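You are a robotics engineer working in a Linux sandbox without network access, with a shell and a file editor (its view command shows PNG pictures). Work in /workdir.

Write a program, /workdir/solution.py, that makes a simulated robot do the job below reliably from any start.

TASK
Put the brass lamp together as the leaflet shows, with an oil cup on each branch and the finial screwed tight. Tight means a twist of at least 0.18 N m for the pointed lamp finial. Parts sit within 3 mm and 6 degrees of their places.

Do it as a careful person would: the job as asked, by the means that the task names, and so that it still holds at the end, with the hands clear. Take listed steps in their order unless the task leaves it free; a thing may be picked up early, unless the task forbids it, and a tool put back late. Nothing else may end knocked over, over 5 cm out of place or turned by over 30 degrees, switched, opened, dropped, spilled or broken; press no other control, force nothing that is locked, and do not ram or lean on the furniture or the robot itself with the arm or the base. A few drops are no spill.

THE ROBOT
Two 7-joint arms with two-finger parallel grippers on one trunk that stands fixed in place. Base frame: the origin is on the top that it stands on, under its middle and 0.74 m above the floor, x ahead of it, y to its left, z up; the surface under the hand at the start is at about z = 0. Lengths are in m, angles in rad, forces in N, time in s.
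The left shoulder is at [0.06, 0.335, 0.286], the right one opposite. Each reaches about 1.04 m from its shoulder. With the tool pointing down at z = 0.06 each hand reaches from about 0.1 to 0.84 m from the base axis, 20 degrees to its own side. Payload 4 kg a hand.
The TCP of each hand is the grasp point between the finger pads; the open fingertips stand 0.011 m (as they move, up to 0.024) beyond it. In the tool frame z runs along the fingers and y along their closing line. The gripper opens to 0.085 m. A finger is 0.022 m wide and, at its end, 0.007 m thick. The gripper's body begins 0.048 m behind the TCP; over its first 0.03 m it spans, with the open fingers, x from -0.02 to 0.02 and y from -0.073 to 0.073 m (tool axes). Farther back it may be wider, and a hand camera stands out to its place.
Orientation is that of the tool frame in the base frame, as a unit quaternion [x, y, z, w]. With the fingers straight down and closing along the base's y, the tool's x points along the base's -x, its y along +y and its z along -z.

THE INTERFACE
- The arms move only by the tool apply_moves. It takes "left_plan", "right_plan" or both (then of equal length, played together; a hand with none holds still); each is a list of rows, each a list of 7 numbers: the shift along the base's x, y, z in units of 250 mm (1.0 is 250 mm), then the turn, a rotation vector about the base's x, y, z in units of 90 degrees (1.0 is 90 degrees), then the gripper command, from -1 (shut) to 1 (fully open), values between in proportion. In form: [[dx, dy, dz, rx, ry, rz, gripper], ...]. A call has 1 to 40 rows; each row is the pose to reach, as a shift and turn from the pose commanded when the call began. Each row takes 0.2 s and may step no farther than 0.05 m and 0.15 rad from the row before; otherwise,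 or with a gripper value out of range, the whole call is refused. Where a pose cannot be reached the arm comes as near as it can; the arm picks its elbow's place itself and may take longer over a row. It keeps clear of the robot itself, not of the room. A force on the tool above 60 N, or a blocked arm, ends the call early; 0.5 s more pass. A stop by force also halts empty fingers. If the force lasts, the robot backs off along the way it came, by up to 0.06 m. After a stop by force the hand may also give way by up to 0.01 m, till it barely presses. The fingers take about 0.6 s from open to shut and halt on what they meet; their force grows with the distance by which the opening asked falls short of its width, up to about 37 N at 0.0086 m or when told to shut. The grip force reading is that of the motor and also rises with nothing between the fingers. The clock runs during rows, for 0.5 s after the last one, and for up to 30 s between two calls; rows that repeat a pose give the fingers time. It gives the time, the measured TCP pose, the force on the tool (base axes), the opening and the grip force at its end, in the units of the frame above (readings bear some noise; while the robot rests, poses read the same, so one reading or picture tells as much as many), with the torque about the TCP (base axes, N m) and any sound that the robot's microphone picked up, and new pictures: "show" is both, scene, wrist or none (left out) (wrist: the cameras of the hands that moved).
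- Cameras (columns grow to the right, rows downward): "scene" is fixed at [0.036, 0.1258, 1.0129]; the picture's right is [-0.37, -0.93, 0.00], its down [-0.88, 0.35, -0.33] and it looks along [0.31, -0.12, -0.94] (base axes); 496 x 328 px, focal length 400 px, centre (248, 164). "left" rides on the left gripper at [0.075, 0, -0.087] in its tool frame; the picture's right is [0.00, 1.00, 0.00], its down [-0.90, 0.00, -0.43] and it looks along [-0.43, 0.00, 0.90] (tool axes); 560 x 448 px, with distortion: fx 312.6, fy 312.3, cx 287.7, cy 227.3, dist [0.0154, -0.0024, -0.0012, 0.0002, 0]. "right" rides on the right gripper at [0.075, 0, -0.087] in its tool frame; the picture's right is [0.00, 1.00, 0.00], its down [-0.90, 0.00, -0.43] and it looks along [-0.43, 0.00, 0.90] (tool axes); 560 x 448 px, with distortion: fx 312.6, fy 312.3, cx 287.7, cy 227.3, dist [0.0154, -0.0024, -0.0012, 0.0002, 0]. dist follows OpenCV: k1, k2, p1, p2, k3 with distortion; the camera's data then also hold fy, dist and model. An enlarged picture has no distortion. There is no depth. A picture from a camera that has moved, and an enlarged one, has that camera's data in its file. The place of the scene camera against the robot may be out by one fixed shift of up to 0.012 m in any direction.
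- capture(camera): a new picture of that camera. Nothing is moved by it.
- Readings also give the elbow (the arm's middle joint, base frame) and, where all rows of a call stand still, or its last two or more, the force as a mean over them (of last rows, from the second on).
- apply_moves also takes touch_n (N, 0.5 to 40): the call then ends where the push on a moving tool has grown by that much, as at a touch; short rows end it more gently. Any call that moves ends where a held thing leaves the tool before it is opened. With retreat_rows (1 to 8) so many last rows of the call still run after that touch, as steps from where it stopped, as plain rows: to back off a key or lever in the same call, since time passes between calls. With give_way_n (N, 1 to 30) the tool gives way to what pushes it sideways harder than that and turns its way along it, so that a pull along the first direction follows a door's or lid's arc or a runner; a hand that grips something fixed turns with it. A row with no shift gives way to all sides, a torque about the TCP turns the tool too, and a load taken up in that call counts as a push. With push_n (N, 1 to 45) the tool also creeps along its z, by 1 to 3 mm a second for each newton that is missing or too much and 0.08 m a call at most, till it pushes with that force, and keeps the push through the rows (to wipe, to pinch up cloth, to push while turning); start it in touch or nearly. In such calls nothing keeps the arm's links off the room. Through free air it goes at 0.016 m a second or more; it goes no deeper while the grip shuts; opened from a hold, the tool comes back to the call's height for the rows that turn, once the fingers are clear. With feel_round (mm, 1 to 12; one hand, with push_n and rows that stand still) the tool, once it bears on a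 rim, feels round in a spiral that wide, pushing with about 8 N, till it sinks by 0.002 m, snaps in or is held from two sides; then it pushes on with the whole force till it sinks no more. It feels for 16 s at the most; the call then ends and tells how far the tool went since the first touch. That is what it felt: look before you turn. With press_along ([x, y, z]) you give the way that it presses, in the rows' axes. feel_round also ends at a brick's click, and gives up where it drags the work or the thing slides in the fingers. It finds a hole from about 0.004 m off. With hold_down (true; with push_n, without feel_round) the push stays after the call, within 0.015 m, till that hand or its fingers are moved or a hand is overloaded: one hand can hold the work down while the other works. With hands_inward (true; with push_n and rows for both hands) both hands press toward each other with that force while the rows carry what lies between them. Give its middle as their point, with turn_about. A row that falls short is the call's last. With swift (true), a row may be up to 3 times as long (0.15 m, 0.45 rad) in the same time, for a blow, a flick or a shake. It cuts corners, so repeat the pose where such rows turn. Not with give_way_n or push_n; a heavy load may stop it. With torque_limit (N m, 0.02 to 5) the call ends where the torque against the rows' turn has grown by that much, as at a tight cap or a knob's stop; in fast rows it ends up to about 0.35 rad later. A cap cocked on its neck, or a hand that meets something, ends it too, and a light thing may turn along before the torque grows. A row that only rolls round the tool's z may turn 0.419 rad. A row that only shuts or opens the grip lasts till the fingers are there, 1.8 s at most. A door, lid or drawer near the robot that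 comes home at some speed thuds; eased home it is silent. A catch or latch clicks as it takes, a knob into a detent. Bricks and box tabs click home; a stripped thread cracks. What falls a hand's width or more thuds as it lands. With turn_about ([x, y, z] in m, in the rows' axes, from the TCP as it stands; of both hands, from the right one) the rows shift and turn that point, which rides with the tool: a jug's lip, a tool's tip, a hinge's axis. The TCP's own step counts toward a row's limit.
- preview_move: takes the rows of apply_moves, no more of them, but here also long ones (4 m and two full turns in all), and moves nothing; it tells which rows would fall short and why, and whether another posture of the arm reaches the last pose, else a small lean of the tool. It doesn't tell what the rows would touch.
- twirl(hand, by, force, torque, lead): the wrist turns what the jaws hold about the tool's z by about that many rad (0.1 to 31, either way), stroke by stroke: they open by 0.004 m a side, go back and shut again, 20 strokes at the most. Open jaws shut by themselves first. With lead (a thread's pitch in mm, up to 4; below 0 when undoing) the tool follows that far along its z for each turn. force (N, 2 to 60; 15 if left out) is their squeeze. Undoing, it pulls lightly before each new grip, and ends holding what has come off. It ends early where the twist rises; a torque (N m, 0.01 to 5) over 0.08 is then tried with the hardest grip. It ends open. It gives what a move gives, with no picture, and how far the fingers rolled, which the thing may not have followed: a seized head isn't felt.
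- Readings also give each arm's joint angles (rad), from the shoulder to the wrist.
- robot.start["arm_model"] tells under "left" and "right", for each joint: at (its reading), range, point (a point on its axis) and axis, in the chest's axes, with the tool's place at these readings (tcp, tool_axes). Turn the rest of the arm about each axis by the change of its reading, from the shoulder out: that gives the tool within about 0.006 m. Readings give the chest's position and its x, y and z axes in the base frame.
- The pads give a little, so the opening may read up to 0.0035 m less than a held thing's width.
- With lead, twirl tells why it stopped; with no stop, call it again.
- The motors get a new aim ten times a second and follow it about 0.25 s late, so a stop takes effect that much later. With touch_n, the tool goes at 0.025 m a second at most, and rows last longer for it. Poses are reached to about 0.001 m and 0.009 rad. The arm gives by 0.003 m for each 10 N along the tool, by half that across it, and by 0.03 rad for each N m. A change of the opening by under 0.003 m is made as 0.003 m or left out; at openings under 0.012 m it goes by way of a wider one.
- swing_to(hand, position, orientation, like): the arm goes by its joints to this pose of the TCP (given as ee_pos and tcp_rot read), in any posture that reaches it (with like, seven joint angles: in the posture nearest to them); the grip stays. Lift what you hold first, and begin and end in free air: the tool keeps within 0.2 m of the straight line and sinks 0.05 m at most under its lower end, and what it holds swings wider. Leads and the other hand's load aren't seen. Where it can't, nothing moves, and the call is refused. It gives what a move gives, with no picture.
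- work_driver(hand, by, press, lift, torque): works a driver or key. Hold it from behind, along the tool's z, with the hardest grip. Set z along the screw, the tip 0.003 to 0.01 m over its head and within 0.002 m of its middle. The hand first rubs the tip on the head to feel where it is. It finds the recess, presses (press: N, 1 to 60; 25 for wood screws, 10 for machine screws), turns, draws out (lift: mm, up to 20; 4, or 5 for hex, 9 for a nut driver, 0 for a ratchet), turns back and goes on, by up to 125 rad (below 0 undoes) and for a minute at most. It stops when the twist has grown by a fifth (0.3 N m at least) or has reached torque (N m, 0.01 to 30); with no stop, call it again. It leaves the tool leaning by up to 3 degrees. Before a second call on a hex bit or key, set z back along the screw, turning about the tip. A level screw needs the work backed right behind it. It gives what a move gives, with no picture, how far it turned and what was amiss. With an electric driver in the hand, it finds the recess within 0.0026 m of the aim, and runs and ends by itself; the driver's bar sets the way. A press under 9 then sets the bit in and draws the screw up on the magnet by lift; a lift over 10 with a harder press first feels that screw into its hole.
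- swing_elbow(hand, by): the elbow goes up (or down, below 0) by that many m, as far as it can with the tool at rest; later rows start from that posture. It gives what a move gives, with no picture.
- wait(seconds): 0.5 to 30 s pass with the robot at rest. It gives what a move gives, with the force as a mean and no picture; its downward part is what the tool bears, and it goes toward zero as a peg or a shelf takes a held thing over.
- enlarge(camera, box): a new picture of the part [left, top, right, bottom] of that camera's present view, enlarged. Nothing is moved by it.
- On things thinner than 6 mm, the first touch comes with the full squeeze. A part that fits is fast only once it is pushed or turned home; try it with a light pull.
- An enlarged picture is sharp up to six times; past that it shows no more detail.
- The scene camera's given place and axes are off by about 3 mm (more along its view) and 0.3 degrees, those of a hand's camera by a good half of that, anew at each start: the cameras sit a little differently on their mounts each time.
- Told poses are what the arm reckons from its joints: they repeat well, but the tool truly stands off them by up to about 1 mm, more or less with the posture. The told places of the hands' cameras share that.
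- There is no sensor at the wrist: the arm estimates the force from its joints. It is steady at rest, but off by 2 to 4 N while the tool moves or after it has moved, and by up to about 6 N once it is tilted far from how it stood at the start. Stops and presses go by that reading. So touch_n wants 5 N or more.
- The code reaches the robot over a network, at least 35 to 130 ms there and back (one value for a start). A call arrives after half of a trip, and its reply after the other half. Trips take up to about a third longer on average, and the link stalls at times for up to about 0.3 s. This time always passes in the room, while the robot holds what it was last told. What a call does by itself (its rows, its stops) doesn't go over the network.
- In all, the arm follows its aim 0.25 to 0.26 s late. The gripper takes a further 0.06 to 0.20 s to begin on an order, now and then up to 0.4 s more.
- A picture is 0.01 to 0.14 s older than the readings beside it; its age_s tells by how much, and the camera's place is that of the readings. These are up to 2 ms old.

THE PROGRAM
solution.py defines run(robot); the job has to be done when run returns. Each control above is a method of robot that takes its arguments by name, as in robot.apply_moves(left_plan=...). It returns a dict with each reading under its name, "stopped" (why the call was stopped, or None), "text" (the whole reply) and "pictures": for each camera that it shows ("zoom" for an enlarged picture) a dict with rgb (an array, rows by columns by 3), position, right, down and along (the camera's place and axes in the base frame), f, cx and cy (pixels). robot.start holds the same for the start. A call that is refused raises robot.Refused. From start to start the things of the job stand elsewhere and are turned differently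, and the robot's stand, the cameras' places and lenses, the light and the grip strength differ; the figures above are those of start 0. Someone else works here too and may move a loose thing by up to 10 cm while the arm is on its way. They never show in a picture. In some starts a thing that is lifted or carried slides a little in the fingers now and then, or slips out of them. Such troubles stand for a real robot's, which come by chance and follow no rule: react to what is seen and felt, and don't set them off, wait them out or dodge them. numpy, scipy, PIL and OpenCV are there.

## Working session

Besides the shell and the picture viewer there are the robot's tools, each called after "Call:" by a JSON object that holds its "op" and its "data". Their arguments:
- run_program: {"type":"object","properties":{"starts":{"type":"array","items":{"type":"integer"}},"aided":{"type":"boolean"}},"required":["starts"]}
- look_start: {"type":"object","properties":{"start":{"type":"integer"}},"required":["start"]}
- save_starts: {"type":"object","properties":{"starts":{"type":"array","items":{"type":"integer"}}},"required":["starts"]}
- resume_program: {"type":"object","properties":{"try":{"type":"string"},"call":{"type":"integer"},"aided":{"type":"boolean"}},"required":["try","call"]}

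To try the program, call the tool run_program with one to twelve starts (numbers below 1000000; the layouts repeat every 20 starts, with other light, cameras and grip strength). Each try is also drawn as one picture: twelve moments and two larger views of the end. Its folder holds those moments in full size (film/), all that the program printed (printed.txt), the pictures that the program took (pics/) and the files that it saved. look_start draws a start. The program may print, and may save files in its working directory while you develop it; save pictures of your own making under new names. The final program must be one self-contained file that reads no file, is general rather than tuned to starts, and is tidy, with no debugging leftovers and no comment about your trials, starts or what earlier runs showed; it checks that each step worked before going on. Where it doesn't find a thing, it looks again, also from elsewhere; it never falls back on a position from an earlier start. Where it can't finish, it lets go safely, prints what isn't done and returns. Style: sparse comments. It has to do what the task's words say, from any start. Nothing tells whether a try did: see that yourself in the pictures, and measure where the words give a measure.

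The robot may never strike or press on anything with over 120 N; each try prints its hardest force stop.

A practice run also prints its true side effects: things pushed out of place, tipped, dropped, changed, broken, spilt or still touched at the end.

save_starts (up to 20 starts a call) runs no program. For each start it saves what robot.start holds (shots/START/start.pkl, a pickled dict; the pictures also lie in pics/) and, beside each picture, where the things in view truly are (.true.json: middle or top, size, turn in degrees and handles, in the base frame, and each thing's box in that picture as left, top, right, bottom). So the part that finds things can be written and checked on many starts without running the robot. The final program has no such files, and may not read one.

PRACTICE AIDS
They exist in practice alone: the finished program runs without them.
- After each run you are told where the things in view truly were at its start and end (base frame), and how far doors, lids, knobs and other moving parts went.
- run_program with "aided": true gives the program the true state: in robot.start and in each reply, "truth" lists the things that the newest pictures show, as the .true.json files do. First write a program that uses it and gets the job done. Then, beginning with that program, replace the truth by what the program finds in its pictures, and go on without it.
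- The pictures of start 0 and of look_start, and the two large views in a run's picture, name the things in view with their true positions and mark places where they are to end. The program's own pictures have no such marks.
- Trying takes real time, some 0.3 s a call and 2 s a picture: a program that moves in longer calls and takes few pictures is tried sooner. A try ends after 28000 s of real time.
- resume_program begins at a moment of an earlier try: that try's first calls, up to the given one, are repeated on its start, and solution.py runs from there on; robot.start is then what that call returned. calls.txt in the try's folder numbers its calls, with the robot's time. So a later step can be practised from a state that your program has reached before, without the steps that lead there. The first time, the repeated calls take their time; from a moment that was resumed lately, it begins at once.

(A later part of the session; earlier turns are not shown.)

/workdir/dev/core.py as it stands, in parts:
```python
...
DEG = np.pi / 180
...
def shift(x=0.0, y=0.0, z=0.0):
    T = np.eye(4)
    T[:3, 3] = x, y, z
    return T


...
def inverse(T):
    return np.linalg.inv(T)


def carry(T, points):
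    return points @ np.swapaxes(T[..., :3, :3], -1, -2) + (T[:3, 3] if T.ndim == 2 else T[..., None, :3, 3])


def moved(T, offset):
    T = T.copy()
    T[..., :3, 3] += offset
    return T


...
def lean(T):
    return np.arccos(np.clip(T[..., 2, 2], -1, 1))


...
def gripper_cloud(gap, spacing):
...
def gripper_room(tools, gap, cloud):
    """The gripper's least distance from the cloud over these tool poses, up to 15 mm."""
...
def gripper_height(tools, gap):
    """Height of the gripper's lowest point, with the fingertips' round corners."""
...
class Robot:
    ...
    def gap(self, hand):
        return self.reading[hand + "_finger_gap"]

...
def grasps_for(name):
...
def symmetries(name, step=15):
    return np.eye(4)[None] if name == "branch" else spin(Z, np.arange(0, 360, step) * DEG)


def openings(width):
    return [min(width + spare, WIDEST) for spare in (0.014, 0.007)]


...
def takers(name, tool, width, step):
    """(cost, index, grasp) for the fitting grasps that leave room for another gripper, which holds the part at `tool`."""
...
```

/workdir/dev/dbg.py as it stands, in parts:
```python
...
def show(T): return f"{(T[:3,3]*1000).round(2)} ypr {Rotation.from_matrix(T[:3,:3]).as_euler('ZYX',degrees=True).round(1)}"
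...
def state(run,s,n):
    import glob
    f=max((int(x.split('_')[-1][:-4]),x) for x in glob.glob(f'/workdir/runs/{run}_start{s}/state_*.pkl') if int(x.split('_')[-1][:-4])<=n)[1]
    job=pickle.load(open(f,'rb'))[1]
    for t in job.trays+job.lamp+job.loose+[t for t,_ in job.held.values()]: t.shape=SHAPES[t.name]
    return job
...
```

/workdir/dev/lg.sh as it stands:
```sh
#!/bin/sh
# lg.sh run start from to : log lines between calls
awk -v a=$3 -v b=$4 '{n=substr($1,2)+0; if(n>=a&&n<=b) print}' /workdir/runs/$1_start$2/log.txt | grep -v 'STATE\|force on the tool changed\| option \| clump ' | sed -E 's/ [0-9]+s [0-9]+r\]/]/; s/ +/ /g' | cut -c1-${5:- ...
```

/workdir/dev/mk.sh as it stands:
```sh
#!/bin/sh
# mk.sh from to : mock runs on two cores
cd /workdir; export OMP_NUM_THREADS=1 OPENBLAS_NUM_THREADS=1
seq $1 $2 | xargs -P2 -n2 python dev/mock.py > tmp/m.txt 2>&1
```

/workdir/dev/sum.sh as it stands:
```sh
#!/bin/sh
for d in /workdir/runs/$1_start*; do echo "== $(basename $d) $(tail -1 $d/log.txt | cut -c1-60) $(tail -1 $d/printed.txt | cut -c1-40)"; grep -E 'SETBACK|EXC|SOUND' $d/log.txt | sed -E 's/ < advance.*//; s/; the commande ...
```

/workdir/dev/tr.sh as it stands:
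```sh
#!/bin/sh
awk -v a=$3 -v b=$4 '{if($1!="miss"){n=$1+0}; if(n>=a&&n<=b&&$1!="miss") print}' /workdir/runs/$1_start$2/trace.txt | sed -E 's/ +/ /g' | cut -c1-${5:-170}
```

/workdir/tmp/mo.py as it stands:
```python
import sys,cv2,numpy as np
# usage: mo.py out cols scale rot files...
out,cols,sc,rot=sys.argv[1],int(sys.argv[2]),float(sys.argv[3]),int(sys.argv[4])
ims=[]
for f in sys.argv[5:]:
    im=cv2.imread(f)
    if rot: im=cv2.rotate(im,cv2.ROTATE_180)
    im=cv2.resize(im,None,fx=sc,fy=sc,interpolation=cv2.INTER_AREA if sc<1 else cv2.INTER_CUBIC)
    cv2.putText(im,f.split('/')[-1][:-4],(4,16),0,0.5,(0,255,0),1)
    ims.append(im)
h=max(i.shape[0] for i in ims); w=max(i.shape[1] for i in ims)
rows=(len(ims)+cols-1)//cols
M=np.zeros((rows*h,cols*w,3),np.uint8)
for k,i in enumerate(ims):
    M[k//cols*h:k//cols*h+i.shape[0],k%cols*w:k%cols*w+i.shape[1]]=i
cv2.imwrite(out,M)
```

Call:
{"op": "run_program", "data": {"starts": [9,10,11,12,13,14,15,16]}}

```text
start 9: the program ran to its end; ended at 1925 s after 1352 calls; force stops 0; side effects: none; picture: runs/022_start9/film.png
truly, at the start (base frame, m): lamp foot middle [0.379, 0.059, 0.097], turned -15.0 degrees; thick lamp stem middle [0.248, -0.122, 0.032], turned -90.0 degrees; five-slot lamp hub middle [0.158, -0.199, 0.01], turned -137.0 degrees; slim lamp stem middle [0.131, -0.283, 0.025], turned -19.0 degrees; wide oil bowl middle [0.248, -0.312, 0.014], turned -90.0 degrees; lamp branch middle [0.271, 0.251, 0.013], turned -115.0 degrees; small oil cup middle [0.31, -0.178, 0.018], turned 163.0 degrees; lamp branch middle [0.304, 0.362, 0.021], turned 95.0 degrees; small oil cup middle [0.333, -0.262, 0.018], turned -90.0 degrees; lamp branch middle [0.417, 0.282, 0.013],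 turned -20.0 degrees; small oil cup middle [0.333, -0.332, 0.018], turned -90.0 degrees; lamp branch middle [0.414, 0.204, 0.017], turned -154.0 degrees; small oil cup middle [0.442, -0.21, 0.018], turned 31.0 degrees; lamp branch middle [0.216, 0.231, 0.014], turned 33.0 degrees; small oil cup middle [0.418, -0.302, 0.018], turned -90.0 degrees; pointed lamp finial middle [0.366, -0.05, 0.015], turned 66.0 degrees
truly, at the end (base frame, m): lamp foot middle [0.379, 0.059, 0.097], turned -15.0 degrees; thick lamp stem middle [0.379, 0.059, 0.064], turned -77.0 degrees; five-slot lamp hub middle [0.379, 0.059, 0.102], turned -141.0 degrees; slim lamp stem middle [0.379, 0.059, 0.137], turned -19.0 degrees; wide oil bowl middle [0.38, 0.059, 0.172], turned -30.0 degrees; lamp branch middle [0.41, 0.106, 0.113], turned 57.0 degrees; small oil cup middle [0.426, 0.132, 0.136], turned 175.0 degrees; lamp branch middle [0.327, 0.039, 0.113], turned -159.0 degrees; small oil cup middle [0.325, 0.126, 0.136], turned -36.0 degrees; lamp branch middle [0.433, 0.045, 0.113], turned -15.0 degrees; small oil cup middle [0.299, 0.029, 0.136], turned -128.0 degrees; lamp branch middle [0.382, 0.004, 0.113], turned -87.0 degrees; small oil cup middle [0.463, 0.038, 0.136], turned 65.0 degrees; lamp branch middle [0.344, 0.102, 0.113], turned 129.0 degrees; small oil cup middle [0.384, -0.027, 0.136], turned -52.0 degrees; pointed lamp finial middle [0.379, 0.059, 0.209], turned -54.0 degrees
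The lamp is together and the finial is tight.

start 10: the program ran to its end; ended at 1983 s after 1412 calls; force stops 0; side effects: none; picture: runs/022_start10/film.png
truly, at the start (base frame, m): lamp foot middle [0.35, 0.067, 0.097], turned -1.0 degrees; thick lamp stem middle [0.228, -0.156, 0.032], turned -128.0 degrees; five-slot lamp hub middle [0.172, -0.287, 0.01], turned 177.0 degrees; slim lamp stem middle [0.282, -0.252, 0.029], turned -123.0 degrees; wide oil bowl middle [0.247, -0.323, 0.014], turned -91.0 degrees; lamp branch middle [0.232, 0.458, 0.012], turned 49.0 degrees; small oil cup middle [0.346, -0.175, 0.018], turned 5.0 degrees; lamp branch middle [0.285, 0.33, 0.021], turned 105.0 degrees; small oil cup middle [0.333, -0.273, 0.018], turned -91.0 degrees; lamp branch middle [0.373, 0.386, 0.013], turned -75.0 degrees; small oil cup middle [0.332, -0.343, 0.018], turned -91.0 degrees; lamp branch middle [0.393, 0.259, 0.014], turned -153.0 degrees; small oil cup middle [0.43, -0.058, 0.014], turned -113.0 degrees; lamp branch middle [0.197, 0.212, 0.012], turned -141.0 degrees; small oil cup middle [0.405, -0.324, 0.018], turned 164.0 degrees; pointed lamp finial middle [0.428, -0.214, 0.019], turned -26.0 degrees
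truly, at the end (base frame, m): lamp foot middle [0.35, 0.067, 0.097], turned -1.0 degrees; five-slot lamp hub middle [0.35, 0.067, 0.102], turned -180.0 degrees; wide oil bowl middle [0.351, 0.067, 0.172], turned -105.0 degrees; lamp branch middle [0.403, 0.084, 0.113], turned 18.0 degrees; small oil cup middle [0.3, -0.003, 0.136], turned 5.0 degrees; lamp branch middle [0.35, 0.122, 0.113], turned 90.0 degrees; small oil cup middle [0.432, 0.093, 0.136], turned -147.0 degrees; lamp branch middle [0.297, 0.084, 0.113], turned 162.0 degrees; small oil cup middle [0.268, 0.093, 0.136], turned -109.0 degrees; lamp branch middle [0.318, 0.021, 0.113], turned -126.0 degrees; small oil cup middle [0.35, 0.153, 0.136], turned -98.0 degrees; lamp branch middle [0.383, 0.022, 0.113], turned -54.0 degrees; small oil cup middle [0.401, -0.003, 0.136], turned 174.0 degrees; pointed lamp finial middle [0.35, 0.067, 0.209], turned -87.0 degrees; yellow t-shirt middle [0.204, 0.817, 0.028], its own corners (two of the hem, then the upper outer ends) [[0.181, 0.766, 0.001], [0.126, 0.868, 0.002], [0.122, 0.861, 0.002], [0.251, 0.793, 0.001]], the middle of its top edge [0.262, 0.865, 0.005], 19% lying open
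The lamp is together and the finial is tight.

start 11: the program ran to its end; ended at 1670 s after 1100 calls; force stops 0; side effects: none; picture: runs/022_start11/film.png
truly, at the start (base frame, m): lamp foot middle [0.251, -0.048, 0.097], turned 55.0 degrees; thick lamp stem middle [0.248, -0.222, 0.032], turned -90.0 degrees; five-slot lamp hub middle [0.138, -0.214, 0.01], turned -109.0 degrees; slim lamp stem middle [0.295, -0.218, 0.029], turned -113.0 degrees; wide oil bowl middle [0.248, -0.412, 0.014], turned -90.0 degrees; lamp branch middle [0.294, 0.362, 0.019], turned -97.0 degrees; small oil cup middle [0.328, -0.327, 0.018], turned -36.0 degrees; lamp branch middle [0.385, 0.212, 0.013], turned 94.0 degrees; small oil cup middle [0.258, -0.331, 0.018], turned 84.0 degrees; lamp branch middle [0.225, 0.275, 0.014], turned 25.0 degrees; small oil cup middle [0.333, -0.432, 0.018], turned -90.0 degrees; lamp branch middle [0.414, 0.1, 0.017], turned 23.0 degrees; small oil cup middle [0.449, -0.339, 0.018], turned 147.0 degrees; lamp branch middle [0.194, 0.098, 0.009], turned -57.0 degrees; small oil cup middle [0.418, -0.402, 0.018], turned -90.0 degrees; pointed lamp finial middle [0.338, -0.2, 0.019], turned -164.0 degrees
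truly, at the end (base frame, m): lamp foot middle [0.251, -0.048, 0.097], turned 55.0 degrees; thick lamp stem middle [0.251, -0.047, 0.064], turned -73.0 degrees; five-slot lamp hub middle [0.251, -0.047, 0.102], turned -111.0 degrees; slim lamp stem middle [0.251, -0.048, 0.137], turned -114.0 degrees; wide oil bowl middle [0.251, -0.047, 0.172], turned -90.0 degrees; lamp branch middle [0.282, -0.094, 0.113], turned -57.0 degrees; small oil cup middle [0.256, 0.039, 0.136], turned -37.0 degrees; lamp branch middle [0.199, -0.027, 0.113], turned 159.0 degrees; small oil cup middle [0.171, -0.017, 0.136], turned 72.0 degrees; lamp branch middle [0.216, -0.091, 0.113], turned -129.0 degrees; small oil cup middle [0.197, -0.115, 0.136], turned -98.0 degrees; lamp branch middle [0.305, -0.033, 0.113], turned 15.0 degrees; small oil cup middle [0.298, -0.119, 0.136], turned 180.0 degrees; lamp branch middle [0.254, 0.008, 0.113], turned 87.0 degrees; small oil cup middle [0.334, -0.025, 0.136], turned -89.0 degrees; pointed lamp finial middle [0.251, -0.048, 0.209], turned -137.0 degrees
The lamp is together and the finial is tight.

start 12: the program ran to its end; ended at 1579 s after 1125 calls; force stops 0; side effects: none; picture: runs/022_start12/film.png
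truly, at the start (base frame, m): lamp foot middle [0.329, -0.005, 0.097], turned -161.0 degrees; thick lamp stem middle [0.3, -0.18, 0.032], turned -127.0 degrees; five-slot lamp hub middle [0.209, -0.28, 0.014], turned -22.0 degrees; slim lamp stem middle [0.31, -0.237, 0.029], turned -32.0 degrees; wide oil bowl middle [0.198, -0.362, 0.014], turned -90.0 degrees; lamp branch middle [0.365, 0.271, 0.027], turned -83.0 degrees; small oil cup middle [0.06, -0.202, 0.014], turned 151.0 degrees; lamp branch middle [0.381, 0.158, 0.009], turned -139.0 degrees; small oil cup middle [0.283, -0.312, 0.018], turned -90.0 degrees; lamp branch middle [0.183, 0.222, 0.021], turned 81.0 degrees; small oil cup middle [0.283, -0.382, 0.018], turned -90.0 degrees; lamp branch middle [0.229, 0.298, 0.013], turned -27.0 degrees; small oil cup middle [0.384, -0.265, 0.018], turned 106.0 degrees; lamp branch middle [0.258, 0.195, 0.035], turned -179.0 degrees; small oil cup middle [0.368, -0.352, 0.018], turned -90.0 degrees; pointed lamp finial middle [0.385, -0.153, 0.019], turned -99.0 degrees
truly, at the end (base frame, m): lamp foot middle [0.329, -0.005, 0.097], turned -161.0 degrees; thick lamp stem middle [0.328, -0.005, 0.064], turned -113.0 degrees; five-slot lamp hub middle [0.328, -0.005, 0.102], turned -38.0 degrees; wide oil bowl middle [0.329, -0.005, 0.172], turned -105.0 degrees; lamp branch middle [0.359, -0.051, 0.113], turned -56.0 degrees; small oil cup middle [0.247, 0.025, 0.136], turned 172.0 degrees; lamp branch middle [0.294, -0.049, 0.113], turned -128.0 degrees; small oil cup middle [0.332, 0.081, 0.136], turned -62.0 degrees; lamp branch middle [0.382, 0.01, 0.113], turned 16.0 degrees; small oil cup middle [0.275, -0.073, 0.136], turned -83.0 degrees;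 lamp branch middle [0.331, 0.051, 0.113], turned 88.0 degrees; small oil cup middle [0.411, 0.018, 0.136], turned 127.0 degrees; lamp branch middle [0.276, 0.014, 0.113], turned 160.0 degrees; small oil cup middle [0.376, -0.076, 0.136], turned -71.0 degrees; pointed lamp finial middle [0.329, -0.005, 0.209], turned 131.0 degrees; yellow t-shirt middle [0.154, 0.767, 0.028], its own corners (two of the hem, then the upper outer ends) [[0.131, 0.716, 0.001], [0.076, 0.818, 0.002], [0.072, 0.811, 0.002], [0.201, 0.743, 0.001]], the middle of its top edge [0.212, 0.815, 0.005], 19% lying open
The lamp is together and the finial is tight.

start 13: the program ran to its end; ended at 1809 s after 1268 calls; force stops 0; side effects: none; picture: runs/022_start13/film.png
truly, at the start (base frame, m): lamp foot middle [0.301, -0.164, 0.097], turned -143.0 degrees; thick lamp stem middle [0.195, -0.497, 0.032], turned -96.0 degrees; five-slot lamp hub middle [0.087, -0.53, 0.01], turned 141.0 degrees; slim lamp stem middle [0.232, -0.43, 0.029], turned 10.0 degrees; lamp branch middle [0.186, 0.086, 0.021], turned -91.0 degrees; small oil cup middle [0.305, -0.47, 0.018], turned 58.0 degrees; lamp branch middle [0.24, 0.066, 0.013], turned -97.0 degrees; lamp branch middle [0.175, 0.21, 0.018], turned 120.0 degrees; lamp branch middle [0.343, -0.014, 0.021], turned -82.0 degrees; small oil cup middle [0.243, -0.309, 0.014], turned -103.0 degrees; lamp branch middle [0.359, 0.076, 0.019], turned 162.0 degrees; small oil cup middle [0.39, -0.562, 0.018], turned 155.0 degrees; pointed lamp finial middle [0.189, -0.307, 0.015], turned -13.0 degrees; lamp leaflet middle [0.54, -0.323, 0.133], turned -93.0 degrees; brass parts tray middle [0.283, -0.472, 0.007], turned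 -90.0 degrees; branch tray middle [0.259, 0.077, 0.017], turned -90.0 degrees
truly, at the end (base frame, m): lamp foot middle [0.301, -0.164, 0.097], turned -143.0 degrees; thick lamp stem middle [0.302, -0.164, 0.064], turned -113.0 degrees; five-slot lamp hub middle [0.301, -0.163, 0.102], turned 117.0 degrees; slim lamp stem middle [0.301, -0.164, 0.137], turned 9.0 degrees; wide oil bowl middle [0.301, -0.164, 0.172], turned -105.0 degrees; lamp branch middle [0.351, -0.138, 0.113], turned 27.0 degrees; small oil cup middle [0.288, -0.078, 0.136], turned 140.0 degrees; lamp branch middle [0.275, -0.213, 0.113], turned -117.0 degrees; small oil cup middle [0.216, -0.15, 0.136], turned -92.0 degrees; lamp branch middle [0.246, -0.155, 0.113], turned 171.0 degrees; small oil cup middle [0.378, -0.125, 0.136], turned -34.0 degrees; lamp branch middle [0.341, -0.203, 0.113], turned -45.0 degrees; small oil cup middle [0.261, -0.24, 0.136], turned -69.0 degrees; lamp branch middle [0.293, -0.108, 0.113], turned 99.0 degrees; small oil cup middle [0.362, -0.225, 0.136], turned -141.0 degrees; pointed lamp finial middle [0.301, -0.164, 0.209], turned -161.0 degrees
The lamp is together and the finial is tight.

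start 14: the program ran to its end; ended at 2011 s after 1434 calls; force stops 0; side effects: none; picture: runs/022_start14/film.png
truly, at the start (base frame, m): lamp foot middle [0.357, 0.067, 0.097], turned -99.0 degrees; thick lamp stem middle [0.151, -0.121, 0.028], turned 112.0 degrees; five-slot lamp hub middle [0.118, -0.196, 0.01], turned 179.0 degrees; slim lamp stem middle [0.244, -0.138, 0.029], turned 6.0 degrees; wide oil bowl middle [0.248, -0.312, 0.014], turned -90.0 degrees; lamp branch middle [0.397, 0.405, 0.018], turned 131.0 degrees; small oil cup middle [0.295, -0.126, 0.018], turned 0.0 degrees; lamp branch middle [0.407, 0.34, 0.026], turned -4.0 degrees; small oil cup middle [0.134, -0.265, 0.014], turned -101.0 degrees; lamp branch middle [0.254, 0.428, 0.021], turned -173.0 degrees; small oil cup middle [0.333, -0.332, 0.018], turned -90.0 degrees; lamp branch middle [0.425, 0.223, 0.017], turned 85.0 degrees; small oil cup middle [0.422, -0.171, 0.018], turned -159.0 degrees; lamp branch middle [0.331, 0.148, 0.009], turned 25.0 degrees; small oil cup middle [0.418, -0.302, 0.018], turned -90.0 degrees; pointed lamp finial middle [0.42, -0.051, 0.015], turned 136.0 degrees
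truly, at the end (base frame, m): lamp foot middle [0.357, 0.067, 0.097], turned -99.0 degrees; five-slot lamp hub middle [0.357, 0.067, 0.102], turned -153.0 degrees; wide oil bowl middle [0.357, 0.067, 0.172], turned -29.0 degrees; lamp branch middle [0.349, 0.012, 0.113], turned -99.0 degrees; small oil cup middle [0.433, 0.028, 0.136], turned -57.0 degrees; lamp branch middle [0.406, 0.041, 0.113], turned -27.0 degrees; small oil cup middle [0.317, 0.143, 0.136], turned -90.0 degrees; lamp branch middle [0.396, 0.106, 0.113], turned 45.0 degrees; small oil cup middle [0.418, 0.128, 0.136], turned 31.0 degrees; lamp branch middle [0.331, 0.116, 0.113], turned 117.0 degrees; small oil cup middle [0.344, -0.018, 0.136], turned -121.0 degrees; lamp branch middle [0.302, 0.058, 0.113], turned -171.0 degrees; small oil cup middle [0.272, 0.053, 0.136], turned -81.0 degrees; pointed lamp finial middle [0.357, 0.067, 0.209], turned 110.0 degrees; yellow t-shirt middle [0.204, 0.817, 0.028], its own corners (two of the hem, then the upper outer ends) [[0.181, 0.766, 0.001], [0.126, 0.868, 0.002], [0.122, 0.861, 0.002], [0.251, 0.793, 0.001]], the middle of its top edge [0.262, 0.865, 0.005], 19% lying open
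The lamp is together and the finial is tight.

start 15: the program ran to its end; ended at 1661 s after 1218 calls; force stops 0; side effects: none; picture: runs/022_start15/film.png
truly, at the start (base frame, m): lamp foot middle [0.34, 0.077, 0.097], turned 21.0 degrees; thick lamp stem middle [0.222, -0.126, 0.032], turned 71.0 degrees; five-slot lamp hub middle [0.248, -0.212, 0.014], turned -90.0 degrees; slim lamp stem middle [0.351, -0.177, 0.029], turned -98.0 degrees; wide oil bowl middle [0.248, -0.312, 0.014], turned -90.0 degrees; lamp branch middle [0.232, 0.454, 0.019], turned -110.0 degrees; small oil cup middle [0.114, -0.169, 0.014], turned -149.0 degrees; lamp branch middle [0.203, 0.199, 0.026], turned -13.0 degrees; small oil cup middle [0.333, -0.262, 0.018], turned -90.0 degrees; lamp branch middle [0.415, 0.22, 0.018], turned -2.0 degrees; small oil cup middle [0.333, -0.332, 0.018], turned -90.0 degrees; lamp branch middle [0.383, 0.356, 0.021], turned -79.0 degrees; small oil cup middle [0.394, -0.123, 0.018], turned 73.0 degrees; lamp branch middle [0.216, 0.305, 0.014], turned -31.0 degrees; small oil cup middle [0.404, -0.21, 0.018], turned 20.0 degrees; pointed lamp finial middle [0.35, -0.045, 0.015], turned 10.0 degrees
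truly, at the end (base frame, m): lamp foot middle [0.247, 0.094, 0.097], turned 20.0 degrees; five-slot lamp hub middle [0.247, 0.095, 0.102], turned -80.0 degrees; wide oil bowl middle [0.247, 0.094, 0.172], turned -105.0 degrees; lamp branch middle [0.238, 0.04, 0.113], turned -98.0 degrees; small oil cup middle [0.207, 0.172, 0.136], turned -164.0 degrees; lamp branch middle [0.221, 0.145, 0.113], turned 118.0 degrees; small oil cup middle [0.307, 0.156, 0.136], turned -89.0 degrees; lamp branch middle [0.297, 0.07, 0.113], turned -26.0 degrees; small oil cup middle [0.162, 0.081, 0.136], turned -51.0 degrees; lamp branch middle [0.286, 0.135, 0.113], turned 46.0 degrees; small oil cup middle [0.234, 0.01, 0.136], turned 74.0 degrees; lamp branch middle [0.192, 0.086, 0.113], turned -170.0 degrees; small oil cup middle [0.324, 0.057, 0.136], turned 26.0 degrees; pointed lamp finial middle [0.247, 0.094, 0.209], turned 79.0 degrees
The lamp is together and the finial is tight.

start 16: the program ran to its end; ended at 1461 s after 1043 calls; force stops 0; side effects: none; picture: runs/022_start16/film.png
truly, at the start (base frame, m): lamp foot middle [0.343, 0.072, 0.097], turned 28.0 degrees; thick lamp stem middle [0.319, -0.112, 0.032], turned 179.0 degrees; five-slot lamp hub middle [0.104, -0.195, 0.01], turned 29.0 degrees; slim lamp stem middle [0.108, -0.115, 0.025], turned -129.0 degrees; wide oil bowl middle [0.248, -0.312, 0.014], turned -90.0 degrees; lamp branch middle [0.265, 0.222, 0.021], turned 0.0 degrees; small oil cup middle [0.22, -0.228, 0.018], turned 155.0 degrees; lamp branch middle [0.405, 0.371, 0.021], turned 97.0 degrees; small oil cup middle [0.33, -0.203, 0.018], turned 36.0 degrees; lamp branch middle [0.26, 0.287,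 0.021], turned -158.0 degrees; small oil cup middle [0.333, -0.332, 0.018], turned -90.0 degrees; lamp branch middle [0.422, 0.206, 0.013], turned 37.0 degrees; small oil cup middle [0.418, -0.212, 0.018], turned -90.0 degrees; lamp branch middle [0.249, 0.443, 0.017], turned 68.0 degrees; small oil cup middle [0.435, -0.277, 0.018], turned 161.0 degrees; pointed lamp finial middle [0.378, -0.129, 0.019], turned 96.0 degrees
truly, at the end (base frame, m): lamp foot middle [0.343, 0.072, 0.097], turned 28.0 degrees; thick lamp stem middle [0.343, 0.072, 0.064], turned 177.0 degrees; five-slot lamp hub middle [0.342, 0.072, 0.102], turned 36.0 degrees; wide oil bowl middle [0.343, 0.072, 0.172], turned -90.0 degrees; lamp branch middle [0.31, 0.027, 0.113], turned -126.0 degrees; small oil cup middle [0.424, 0.099, 0.136], turned -140.0 degrees; lamp branch middle [0.395, 0.09, 0.113], turned 18.0 degrees; small oil cup middle [0.343, 0.158, 0.136], turned -97.0 degrees; lamp branch middle [0.289, 0.09, 0.113], turned 162.0 degrees; small oil cup middle [0.261, 0.099, 0.136], turned -108.0 degrees; lamp branch middle [0.375, 0.027, 0.113], turned -54.0 degrees; small oil cup middle [0.393, 0.003, 0.136], turned -38.0 degrees; lamp branch middle [0.343, 0.128, 0.113], turned 90.0 degrees; small oil cup middle [0.292, 0.003, 0.136], turned -149.0 degrees; pointed lamp finial middle [0.343, 0.072, 0.209], turned 15.0 degrees; yellow t-shirt middle [0.204, 0.817, 0.028], its own corners (two of the hem, then the upper outer ends) [[0.181, 0.766, 0.001], [0.126, 0.868, 0.002], [0.122, 0.861, 0.002], [0.251, 0.793, 0.001]], the middle of its top edge [0.262, 0.865, 0.005], 19% lying open
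The lamp is together and the finial is tight.
```

```bash
cd /workdir; cp -r src src_022; sh dev/sum.sh 022 140; grep -E 'find lamp|\] lamp' runs/022_start15/log.txt | head -5 | cut -c1-150
```

```text
== 022_start10 [1412 1983s 1719r] END cpu 271.9 The lamp is together and the finial is t
[340] the branch has slid in the fingers place:1696 < deliver:1779
x2 [349] the branch cannot be fitted with this grip deliver:1786
[829] the fingers missed the branch close_in:1596 < fetch:1606
== 022_start11 [1099 1670s 1547r] END cpu 224.4 The lamp is together and the finial is t
[473] the fingers missed the branch close_in:1596 < fetch:1606
[812] swing_to was refused: it found no way there; nothing moved call:686 < swing:737 < swing:1260 < travel:1264 < place:1676 < deliver:1779
== 022_start12 [1125 1579s 1472r] END cpu 199.6 The lamp is together and the finial is t
[685] the fingers missed the cup close_in:1596 < fetch:1606
[929] the finial cannot be fitted with this grip deliver:1786
== 022_start13 [1268 1809s 1667r] END cpu 266.3 The lamp is together and the finial is t
[679] the lamp is not where it was follow_lamp:1353 < place:1685 < deliver:1779
[791] no cup is to be seen advance:1803
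[1050] the finial cannot be fitted with this grip deliver:1786
== 022_start14 [1434 2011s 1795r] END cpu 316 The lamp is together and the finial is t
[151] the thick stem has slid in the fingers place:1696 < deliver:1779
[408] the branch cannot be fitted with this grip deliver:1786
[593] no branch is to be seen advance:1803
[923] the right hand fell short of its goal (the held thing left the tool) go:718 < fetch:1613
[923] the cup has slipped out of the right hand check_hold:1550
[1230] the left hand fell short of its goal (the held thing left the tool) go:718 < fetch:1613
[1230] the finial has slipped out of the left hand check_hold:1550
== 022_start15 [1218 1661s 1488r] END cpu 215.5 The lamp is together and the finial is t
[152] the lamp is not where it was follow_lamp:1353 < place:1685 < deliver:1779
[621] the left hand fell short of its goal (the held thing left the tool) go:718 < fetch:1612
[621] the branch has slipped out of the left hand check_hold:1550
== 022_start16 [1043 1461s 1376r] END cpu 177.2 The lamp is together and the finial is t
[450] the left arm was stopped on its way (the held thing left the tool) swing:740 < swing:1260 < travel:1264 < relay:1621 < deliver:1787
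[450] the branch has slipped out of the left hand check_hold:1550
== 022_start9 [1352 1925s 1720r] END cpu 262 The lamp is together and the finial is t
[197] the hub has slid in the fingers place:1696 < deliver:1779
[516] the left hand fell short of its goal (the held thing left the tool) go:718 < set_down:1644 < deliver:1785
[516] the branch has slipped out of the left hand check_hold:1550
[792] the right hand fell short of its goal (the held thing left the tool) go:718 < fetch:1613
[792] the cup has slipped out of the right hand check_hold:1550
[968] the cup has slid in the fingers place:1696 < deliver:1779
[1144] the finial cannot be fitted with this grip deliver:1786
[1303] the left hand fell short of its goal (None) go:718 < verify:1721 < place:1714 < deliver:1779
[56 75s 37r] find lamp [0.34  0.076 0.   ] 0.7753 0.8687 [340.62  76.99  -0.21   0.03  -0.01  -0.35]
[56 75s 37r] find lamp [0.236 0.744 0.   ] 0.05428 0.1527 [226.58 748.73   0.    -0.    -0.01   0.04]
[152 182s 245r] lamp 0.082 [ 1.41 -2.83  0.42  0.    0.02  0.02]
[205 250s 281r] find lamp [0.248 0.096 0.   ] 0.783 0.8249 [-94.37  16.9   -0.14   0.02   0.06  -0.44]
[205 250s 282r] find lamp [0.232 0.744 0.   ] 0.0491 0.08074 [-120.56  665.02   -0.07   -0.05   -0.01    0.26]
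```

```bash
cd /workdir; L="sh dev/lg.sh 022"; $L 10 300 352 130; echo ..; $L 10 810 830 150; echo == 11; $L 11 455 474 150; grep REFUSED runs/022_start11/log.txt | cut -c1-220;  echo == 12; $L 12 668 686 150; $L 12 905 930 150
```

```text
[304] refit branch 0.6923 1 [-0.556 -0.975 0.262 0.24 0.277 -0.485]
[306] in [-0.407 -0.342 -0.203 0.201 0.058 -0.088] [-2.4 -2.7 -1.3]
[307] grip 0.01 0.0094 31.9 [-2.2 -2.3 -1. ]
[313] feel branch 0.01 0.6579 [ 0.326 0.082 0.575 0.437 0. -0.346]
[313] place branch left 0.6638 0.024 10.08 [ 0.43 0.36 -0. 1.55 -0.13 1.36 2.43]
[324] lamp 0.702 [ 0.172 0.21 0.274 -0.037 0.016 -0.094]
[324] locate hub 0.8662 [-0.099 -0.045 -0.124 0.054 0.043 0.2 ]
[327] feel branch 0.01 0.6236 [-0.38 -0.26 0.38 1.08 0.08 0.42]
[330] feel branch 0.01 0.6525 [ 0.089 0.008 -0.006 0.15 0.204 -0.031]
[331] locate hub 0.864 [ 0.281 -0.197 -0.702 0.082 0.068 0.2 ]
[334] down 2.693 [ -0.38 0.17 -22.41] [-0.2 -0.2 -0.3]
[336] feel branch 0.01 0.6351 [ 17.51 0.2 4.86 3.16 -27.94 4.53]
[336] held at [ 17.13 0.38 6.1 3.3 -27.57 4.63]
[339] feel branch 0.01 0.6099 [-0.47 0.22 0.03 -2.4 0.72 -1.67]
[340] SETBACK the branch has slid in the fingers place:1696 < deliver:1779 < advance:1796 < advance:71 < assemble:1816
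[340] rest branch False 2.401 [ 0.166 -0.015 0.018]
[346] rested [ 0.41 0.1 -10.54 -0. 0. 0.01] [ 0.3 0.9 -0.3]
[349] SETBACK the branch cannot be fitted with this grip deliver:1786 < advance:1796 < advance:71 < assemble:1816
..
[812] lamp 0.633 [-0.267 -0.212 0.177 0.039 -0.003 0.042]
[812] locate branch 0.6638 [-0.21 0.06 1.61 -0.03 -0.33 -0.42]
[812] placed branch 0.6638 [ 0.12 -0.22 1.63] 1.213
[812] pick branch left 0.8535 0.03031 (0.01631 0.6083 False) False 30 [0.393 0.259 0.015] 57.29 [-0.06 0.72 0. 1.48 -0.35 1.37 -0.58]
[823] refit branch 0.6382 0.8088 [-1.07 -0.25 -0.31 -0.55 0.03 0.02]
[825] in [-0.321 0.2 0.215 0.035 0.133 0.206] [ 0. -0.9 0. ]
[826] STOP apply_moves stopped in row 3 (left hand): the held thing left the tool; the commanded pose is now the measured one
[826] grip 0 0.01631 22.5 [-2.2 -0.2 0.6]
[829] SETBACK the fingers missed the branch close_in:1596 < fetch:1606 < advance:1800 < advance:71 < assemble:1816
== 11
[465] refit branch 0.7299 0.8807 [-0.79 0.424 -0.027 -0.271 0.049 0.101]
[469] in [-0.18 0.171 0.34 -0.19 -0.057 -0.051] [-2.3 -0.6 2.3]
[470] STOP apply_moves stopped in row 1 (right hand): the held thing left the tool; the commanded pose is now the measured one
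[470] grip 0.042 0.07612 14.9 [-1.8 -2. 7. ]
[473] SETBACK the fingers missed the branch close_in:1596 < fetch:1606 < advance:1800 < advance:71 < assemble:1816
[812 1117s 1081r] REFUSED swing_to right it found no way there; nothing moved [0.1  0.45 0.04 2.04 0.04 0.99 0.15] [ 0.54  0.33  0.17  1.33 -0.67  1.07 -0.29] [-1.06  0.21  0.06  1.38 -0.01  1.55  1.  ]
== 12
[676] refit cup 0.9795 0.9018 [-0.42 -0.34 -0.72 -0.05 0.23 2.08]
[681] in [ 0.25 0.524 0.312 -0.309 0.169 0.155] [1.8 1.3 2. ]
[682] grip 0 0.041 16.8 [2. 1.5 2. ]
[685] SETBACK the fingers missed the cup close_in:1596 < fetch:1606 < advance:1800 < advance:71 < assemble:1816
[906] lamp 0.585 [-0.006 0.486 -0.233 0.014 0.085 -0.032]
[906] locate bowl 0.841 [-0.035 0.476 -0.741 0.059 -0.062 -0.05 ]
[906] placed bowl 0.841 [-0.146 0.021 -0.508] 0.1633
[906] pick finial left 2.45 0.0425 (0.0285 0.3 False) False 19.41 [ 0.385 -0.153 0.022] 80.55 [ 1.09 1. -0. 0.78 0.27 1.56 -0.14]
[913] refit finial 0.7284 0.8081 [ 0.21 0.025 -0.718 0.028 0.876 -0.585]
[918] in [-0.477 0.388 0.327 0.167 0.014 -0.079] [0.1 0.5 0.1]
[919] grip 0.0283 0.0285 21.1 [0.2 0.5 0. ]
[922] feel finial 0.0283 0.8088 [ 1.12 -0.32 -0.11 0.04 -0.35 -1.31]
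[922] rest finial False 0.3675 [ 0.33 -0.238 0.018]
[926] rested [ 0.31 -0.01 -1.28 0.04 0.11 -0.27] [1. 1.1 3.3]
[929] SETBACK the finial cannot be fitted with this grip deliver:1786 < advance:1796 < advance:71 < assemble:1816
```

```bash
cd /workdir; python - <<'E'
import sys; sys.path.insert(0,'/workdir/dev')
from dbg import *
for s,n in ((12,922),(13,1044),(9,1138)):
    j=state('022',s,n)
    for h,(t,i) in j.held.items():
        tool=inverse(i); print(s,t.name,180-lean(tool)/DEG,tool[2,1],gripper_height(tool,j.robot.gap(h)+0.007))
E
python tmp/mo.py tmp/a.png 2 0.6 0 runs/022_start10/d/0330_feel.jpg runs/022_start10/d/0336_feel.jpg runs/022_start10/d/0331_locate.jpg runs/022_start10/d/0339_feel.jpg; sh dev/tr.sh 022 10 328 338 150
```

```text
12 finial 89.69628848361144 -0.005075393161926182 -0.07507232608433309
13 finial 79.89369003948947 0.0020686770591501432 -0.056253269638950706
9 finial 99.42699583250945 0.002530253350506885 -0.05382498357820412
328 apply_moves left 2.3s [0.378 0.076 0.167] [ 0.49 0.45 -0.1 1.78 -0.13 1. 2.33] F [ 0.8 -0.6 -1.7] gap 0.01 {}
332 apply_moves left 2.4s [0.377 0.076 0.163] [ 0.48 0.46 -0.1 1.79 -0.13 0.99 2.33] F [ 1.2 -1.3 -1.4] gap 0.01 {}
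333 apply_moves left 0.9s [0.378 0.076 0.163] [ 0.49 0.46 -0.1 1.78 -0.13 0.99 2.33] F [ 1. 0. -1.2] gap 0.01 {}
334 apply_moves left 2.1s [0.377 0.076 0.141] [ 0.51 0.5 -0.07 1.81 -0.15 0.93 2.36] F [-0.2 -0.2 -0.3] gap 0.01 {'touch_n': 8}
337 apply_moves left 2.6s [0.377 0.076 0.162] [ 0.5 0.46 -0.07 1.79 -0.15 0.99 2.35] F [-0.7 -0.9 -1.4] gap 0.01 {}
```

View /workdir/tmp/a.png

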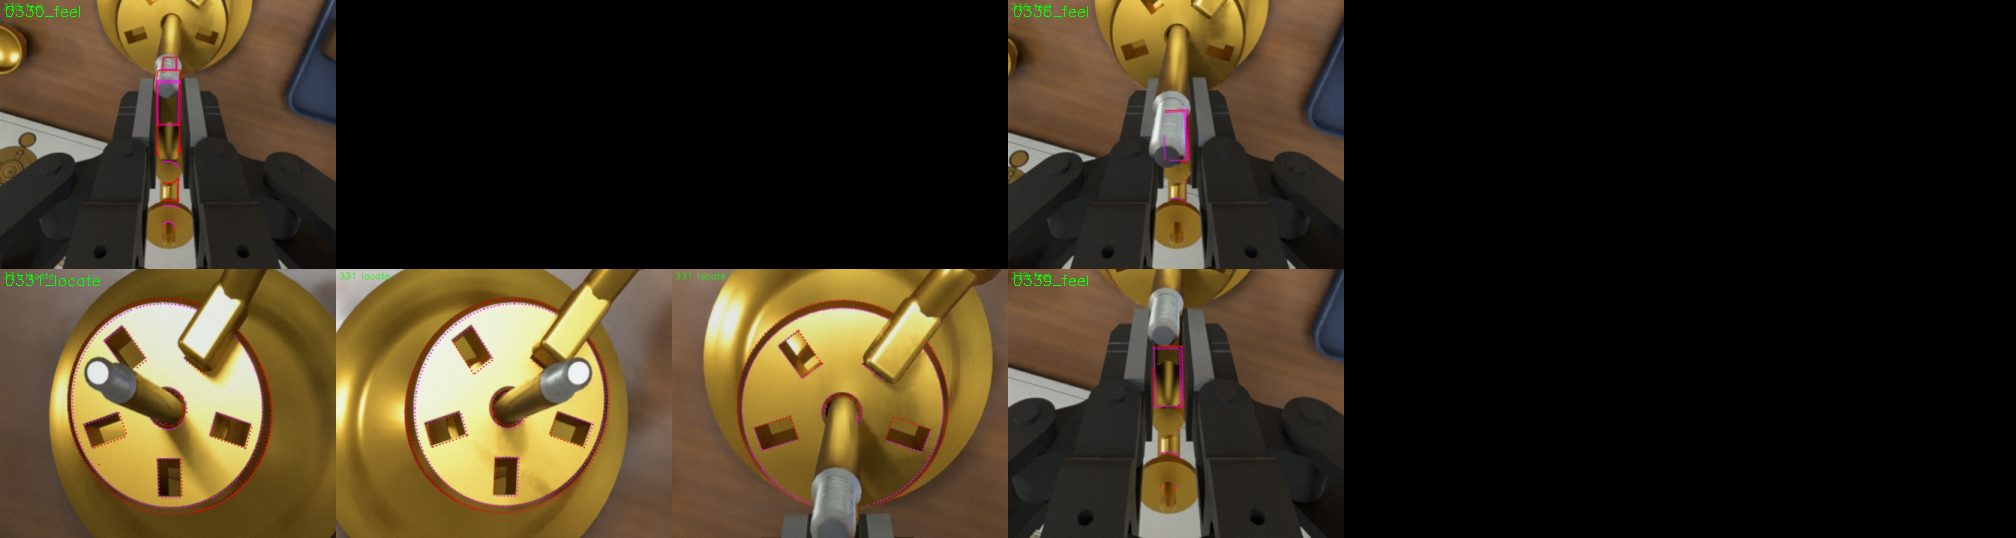

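```bash
cd /workdir; python - <<'E'
import sys; sys.path.insert(0,'/workdir/dev')
from dbg import *
for s,n in ((12,922),(13,1044),(9,1138),(14,401)):
    j=state('022',s,n)
    for h,(t,i) in j.held.items():
        tool=inverse(i); w=j.robot.gap(h); print(s,t.name,show(tool),w,[(round(c,1),k) for c,k,_ in takers(t.name,tool,w,15)][:6])
        giver=np.vstack([carry(tool, gripper_cloud(round(gap, 3), 0.007)) for gap in (w, w + 0.01)])
        print([round(1e3*max(gripper_room([T@g.tool,T@g.tool@shift(z=-.02),moved(T@g.tool,.02*tool[:3,2])],openings(g.width)[0],giver) for T in symmetries(t.name)),1) for g in grasps_for(t.name) if g.fits][:8])
E
L="sh dev/lg.sh 022"; echo == 13; $L 13 660 680 130; grep -E 'clump' runs/022_start13/log.txt | awk -F'[][]' '{split($2,a," "); if(a[1]>700&&a[1]<900) print a[1],$3,$4,$5}' | cut -c1-90; echo == 14; $L 14 385 408 130; grep -E 'clump' runs/022_start14/log.txt | awk -F'[][]' '{split($2,a," "); if(a[1]>500&&a[1]<700) print a[1],$3,$4,$5}' | grep -v 'cup\|stem\|bowl\|finial' | cut -c1-90
```

```text
12 finial [-16.29   9.03  25.58] ypr [-165.1   89.6 -136.2] 0.0283 []
[np.float64(2.5), np.float64(2.5)]
13 finial [-21.22   5.42  28.83] ypr [165.1  79.9 179.3] 0.0279 []
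[np.float64(2.2), np.float64(2.6)]
9 finial [-19.37  -6.48  21.12] ypr [-162.1  -80.6    0.9] 0.0288 []
[np.float64(2.0), np.float64(2.0)]
14 branch [16.23  1.18 27.7 ] ypr [172.7  37.1 178.4] 0.0156 []
[np.float64(-18.6), np.float64(-19.9), np.float64(-23.8), np.float64(-23.7), np.float64(-26.1), np.float64(-26.5), np.float64(-24.9), np.float64(-25.4)]
== 13
[660] refit cup 0.8838 0.8965 [-0.27 -0.36 -0.61 -0.16 0.03 -1.02]
[665] in [ 0.274 0.082 -0.352 0.296 0.011 -0.257] [-2.2 -0.7 -0.6]
[666] grip 0.0408 0.041 26.4 [-2.2 -0.8 -0.4]
[669] feel cup 0.0408 0.8662 [-0.263 0.232 -0.201 0.022 0.009 -0.558]
[669] place cup right 0.3846 0.0548 39.96 [ 0.28 0.14 -0. 2.14 -0.44 1.44 -0.51]
[679] lamp 0 [ 0. 0. 0. 0.064 -0.063 -0. ]
[679] SETBACK the lamp is not where it was follow_lamp:1353 < place:1685 < deliver:1779 < advance:1796 < advance:71 < assemble:181
[679] rest cup False 0.8771 [ 0.299 -0.512 0.011]
791  clump 224   0.199 -0.563  0.026  bowl 0.7894
791  clump 76   0.196 -0.304  0.022  finial 0.5685
791  clump 73   0.317 -0.504  0.024  cup 0.2185
791  clump 50  0.211 0.784 0.036  cup 0.124
791  clump 48  0.151 0.788 0.046  cup 0.04003
791  clump 37   0.231 -0.431  0.035  slim stem 0.6762
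791  clump 28   0.464 -0.421  0.031  slim stem 0.1268
791  clump 13  0.1   0.78  0.013  cup 0.03155
791  clump 12   0.461 -0.216  0.027  bowl 0.1054
887  clump 256  0.106 0.779 0.04   bowl 0.09437
887  clump 203   0.198 -0.563  0.025  bowl 0.8334
887  clump 69   0.318 -0.503  0.025  cup 0.7083
887  clump 66   0.194 -0.305  0.018  finial 0.6194
887  clump 40   0.232 -0.431  0.034  slim stem 0.6844
887  clump 40   0.464 -0.42   0.03   finial 0.1084
887  clump 38  0.206 0.784 0.036  bowl 0.1865
887  clump 25   0.462 -0.217  0.027  cup 0.1081
== 14
[394] refit branch 0.7143 0.7987 [-1.27 0.13 -0.21 -0.29 -0.04 -0.05]
[396] in [-0.094 0.034 0.103 0.046 0.161 -0.063] [ 0.4 -0.6 0.9]
[397] grip 0.0156 0.01589 28.9 [ 0.6 -0.6 1.3]
[400] feel branch 0.0156 0.7165 [ 0.144 -0.052 -0.324 -0.83 0.095 -0.221]
[400] rest branch False 1.01 [ 0.324 -0.25 0.051]
[405] rested [ 0.757 0.11 0.371 -0. 0. -0.387] [-0.3 -0.2 0.8]
[408] SETBACK the branch cannot be fitted with this grip deliver:1786 < advance:1796 < advance:71 < assemble:1816
527  clump 100   0.346 -0.227  0.019  branch 0.6062
527  clump 46  0.352 0.157 0.023  branch 0.1061
527  clump 14  0.297 0.131 0.01   None 0
```

```bash
cd /workdir; ls runs/022_start13/d | awk -F_ '$1>668&&$1<682' | tr '\n' ' '; python tmp/mo.py tmp/a.png 1 0.7 0 runs/022_start13/d/0679_lamp.jpg; sh dev/tr.sh 022 13 670 680 150;  sh dev/tr.sh 022 9 1299 1303 150
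```

```text
0669_feel.jpg 0679_lamp.jpg 670 swing_to right 1.8s [ 0.209 -0.477 0.196] [-0.52 0.17 0. 2.16 0.2 1.14 -0.03] F [-2.2 0.3 -3.6] gap 0.0408 dq 0.03189
671 swing_to right 1.8s [ 0.226 -0.319 0.215] [-0.15 0.15 -0. 2.15 -0.11 1.3 -0.25] F [-0.4 0. -0.8] gap 0.0408 dq 0.0272
672 swing_to right 1.7s [ 0.162 -0.17 0.26 ] [ 0.26 0.14 -0.01 2.15 -0.42 1.45 -0.5 ] F [ 0.2 -0.7 -2.3] gap 0.0408 dq 0.0294
673 apply_moves right 1.0s [ 0.163 -0.17 0.26 ] [ 0.25 0.13 -0.01 2.15 -0.42 1.45 -0.5 ] F [ 0.1 -0.7 -2.3] gap 0.0408 {}
674 apply_moves right 1.0s [ 0.163 -0.17 0.26 ] [ 0.25 0.13 -0.01 2.15 -0.42 1.45 -0.5 ] F [ 0.1 -0.7 -2.2] gap 0.0408 {}
677 apply_moves right 1.5s [ 0.195 -0.097 0.26 ] [ 0.37 0.26 -0.09 1.99 -0.51 1.41 -0.65] F [-0.4 0.6 -0.5] gap 0.0408 {}
680 swing_to right 2.4s [ 0.315 -0.245 0.301] [ 0.3 0.04 0.25 1.89 -0.23 1.41 -1.04] F [-0.6 -0.5 -0.5] gap 0.0408 dq 0.07662
1299 apply_moves left 0.9s [0.379 0.059 0.263] [ 0.64 0.32 -0.07 1.62 0.01 1.22 2.21] F [ 1. -0.3 -1.3] gap 0.0424 {}
1300 apply_moves left 1.0s [0.371 0.093 0.264] [ 0.58 0.26 -0.07 1.71 0.01 1.19 2.27] F [ 0.7 -0.9 -0.7] gap 0.0424 {}
1303 apply_moves left 1.3s [0.386 0.029 0.265] [ 0.67 0.38 -0.1 1.52 0.03 1.27 2.15] F [-2. 10.2 4.9] gap 0.0435 {}
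```

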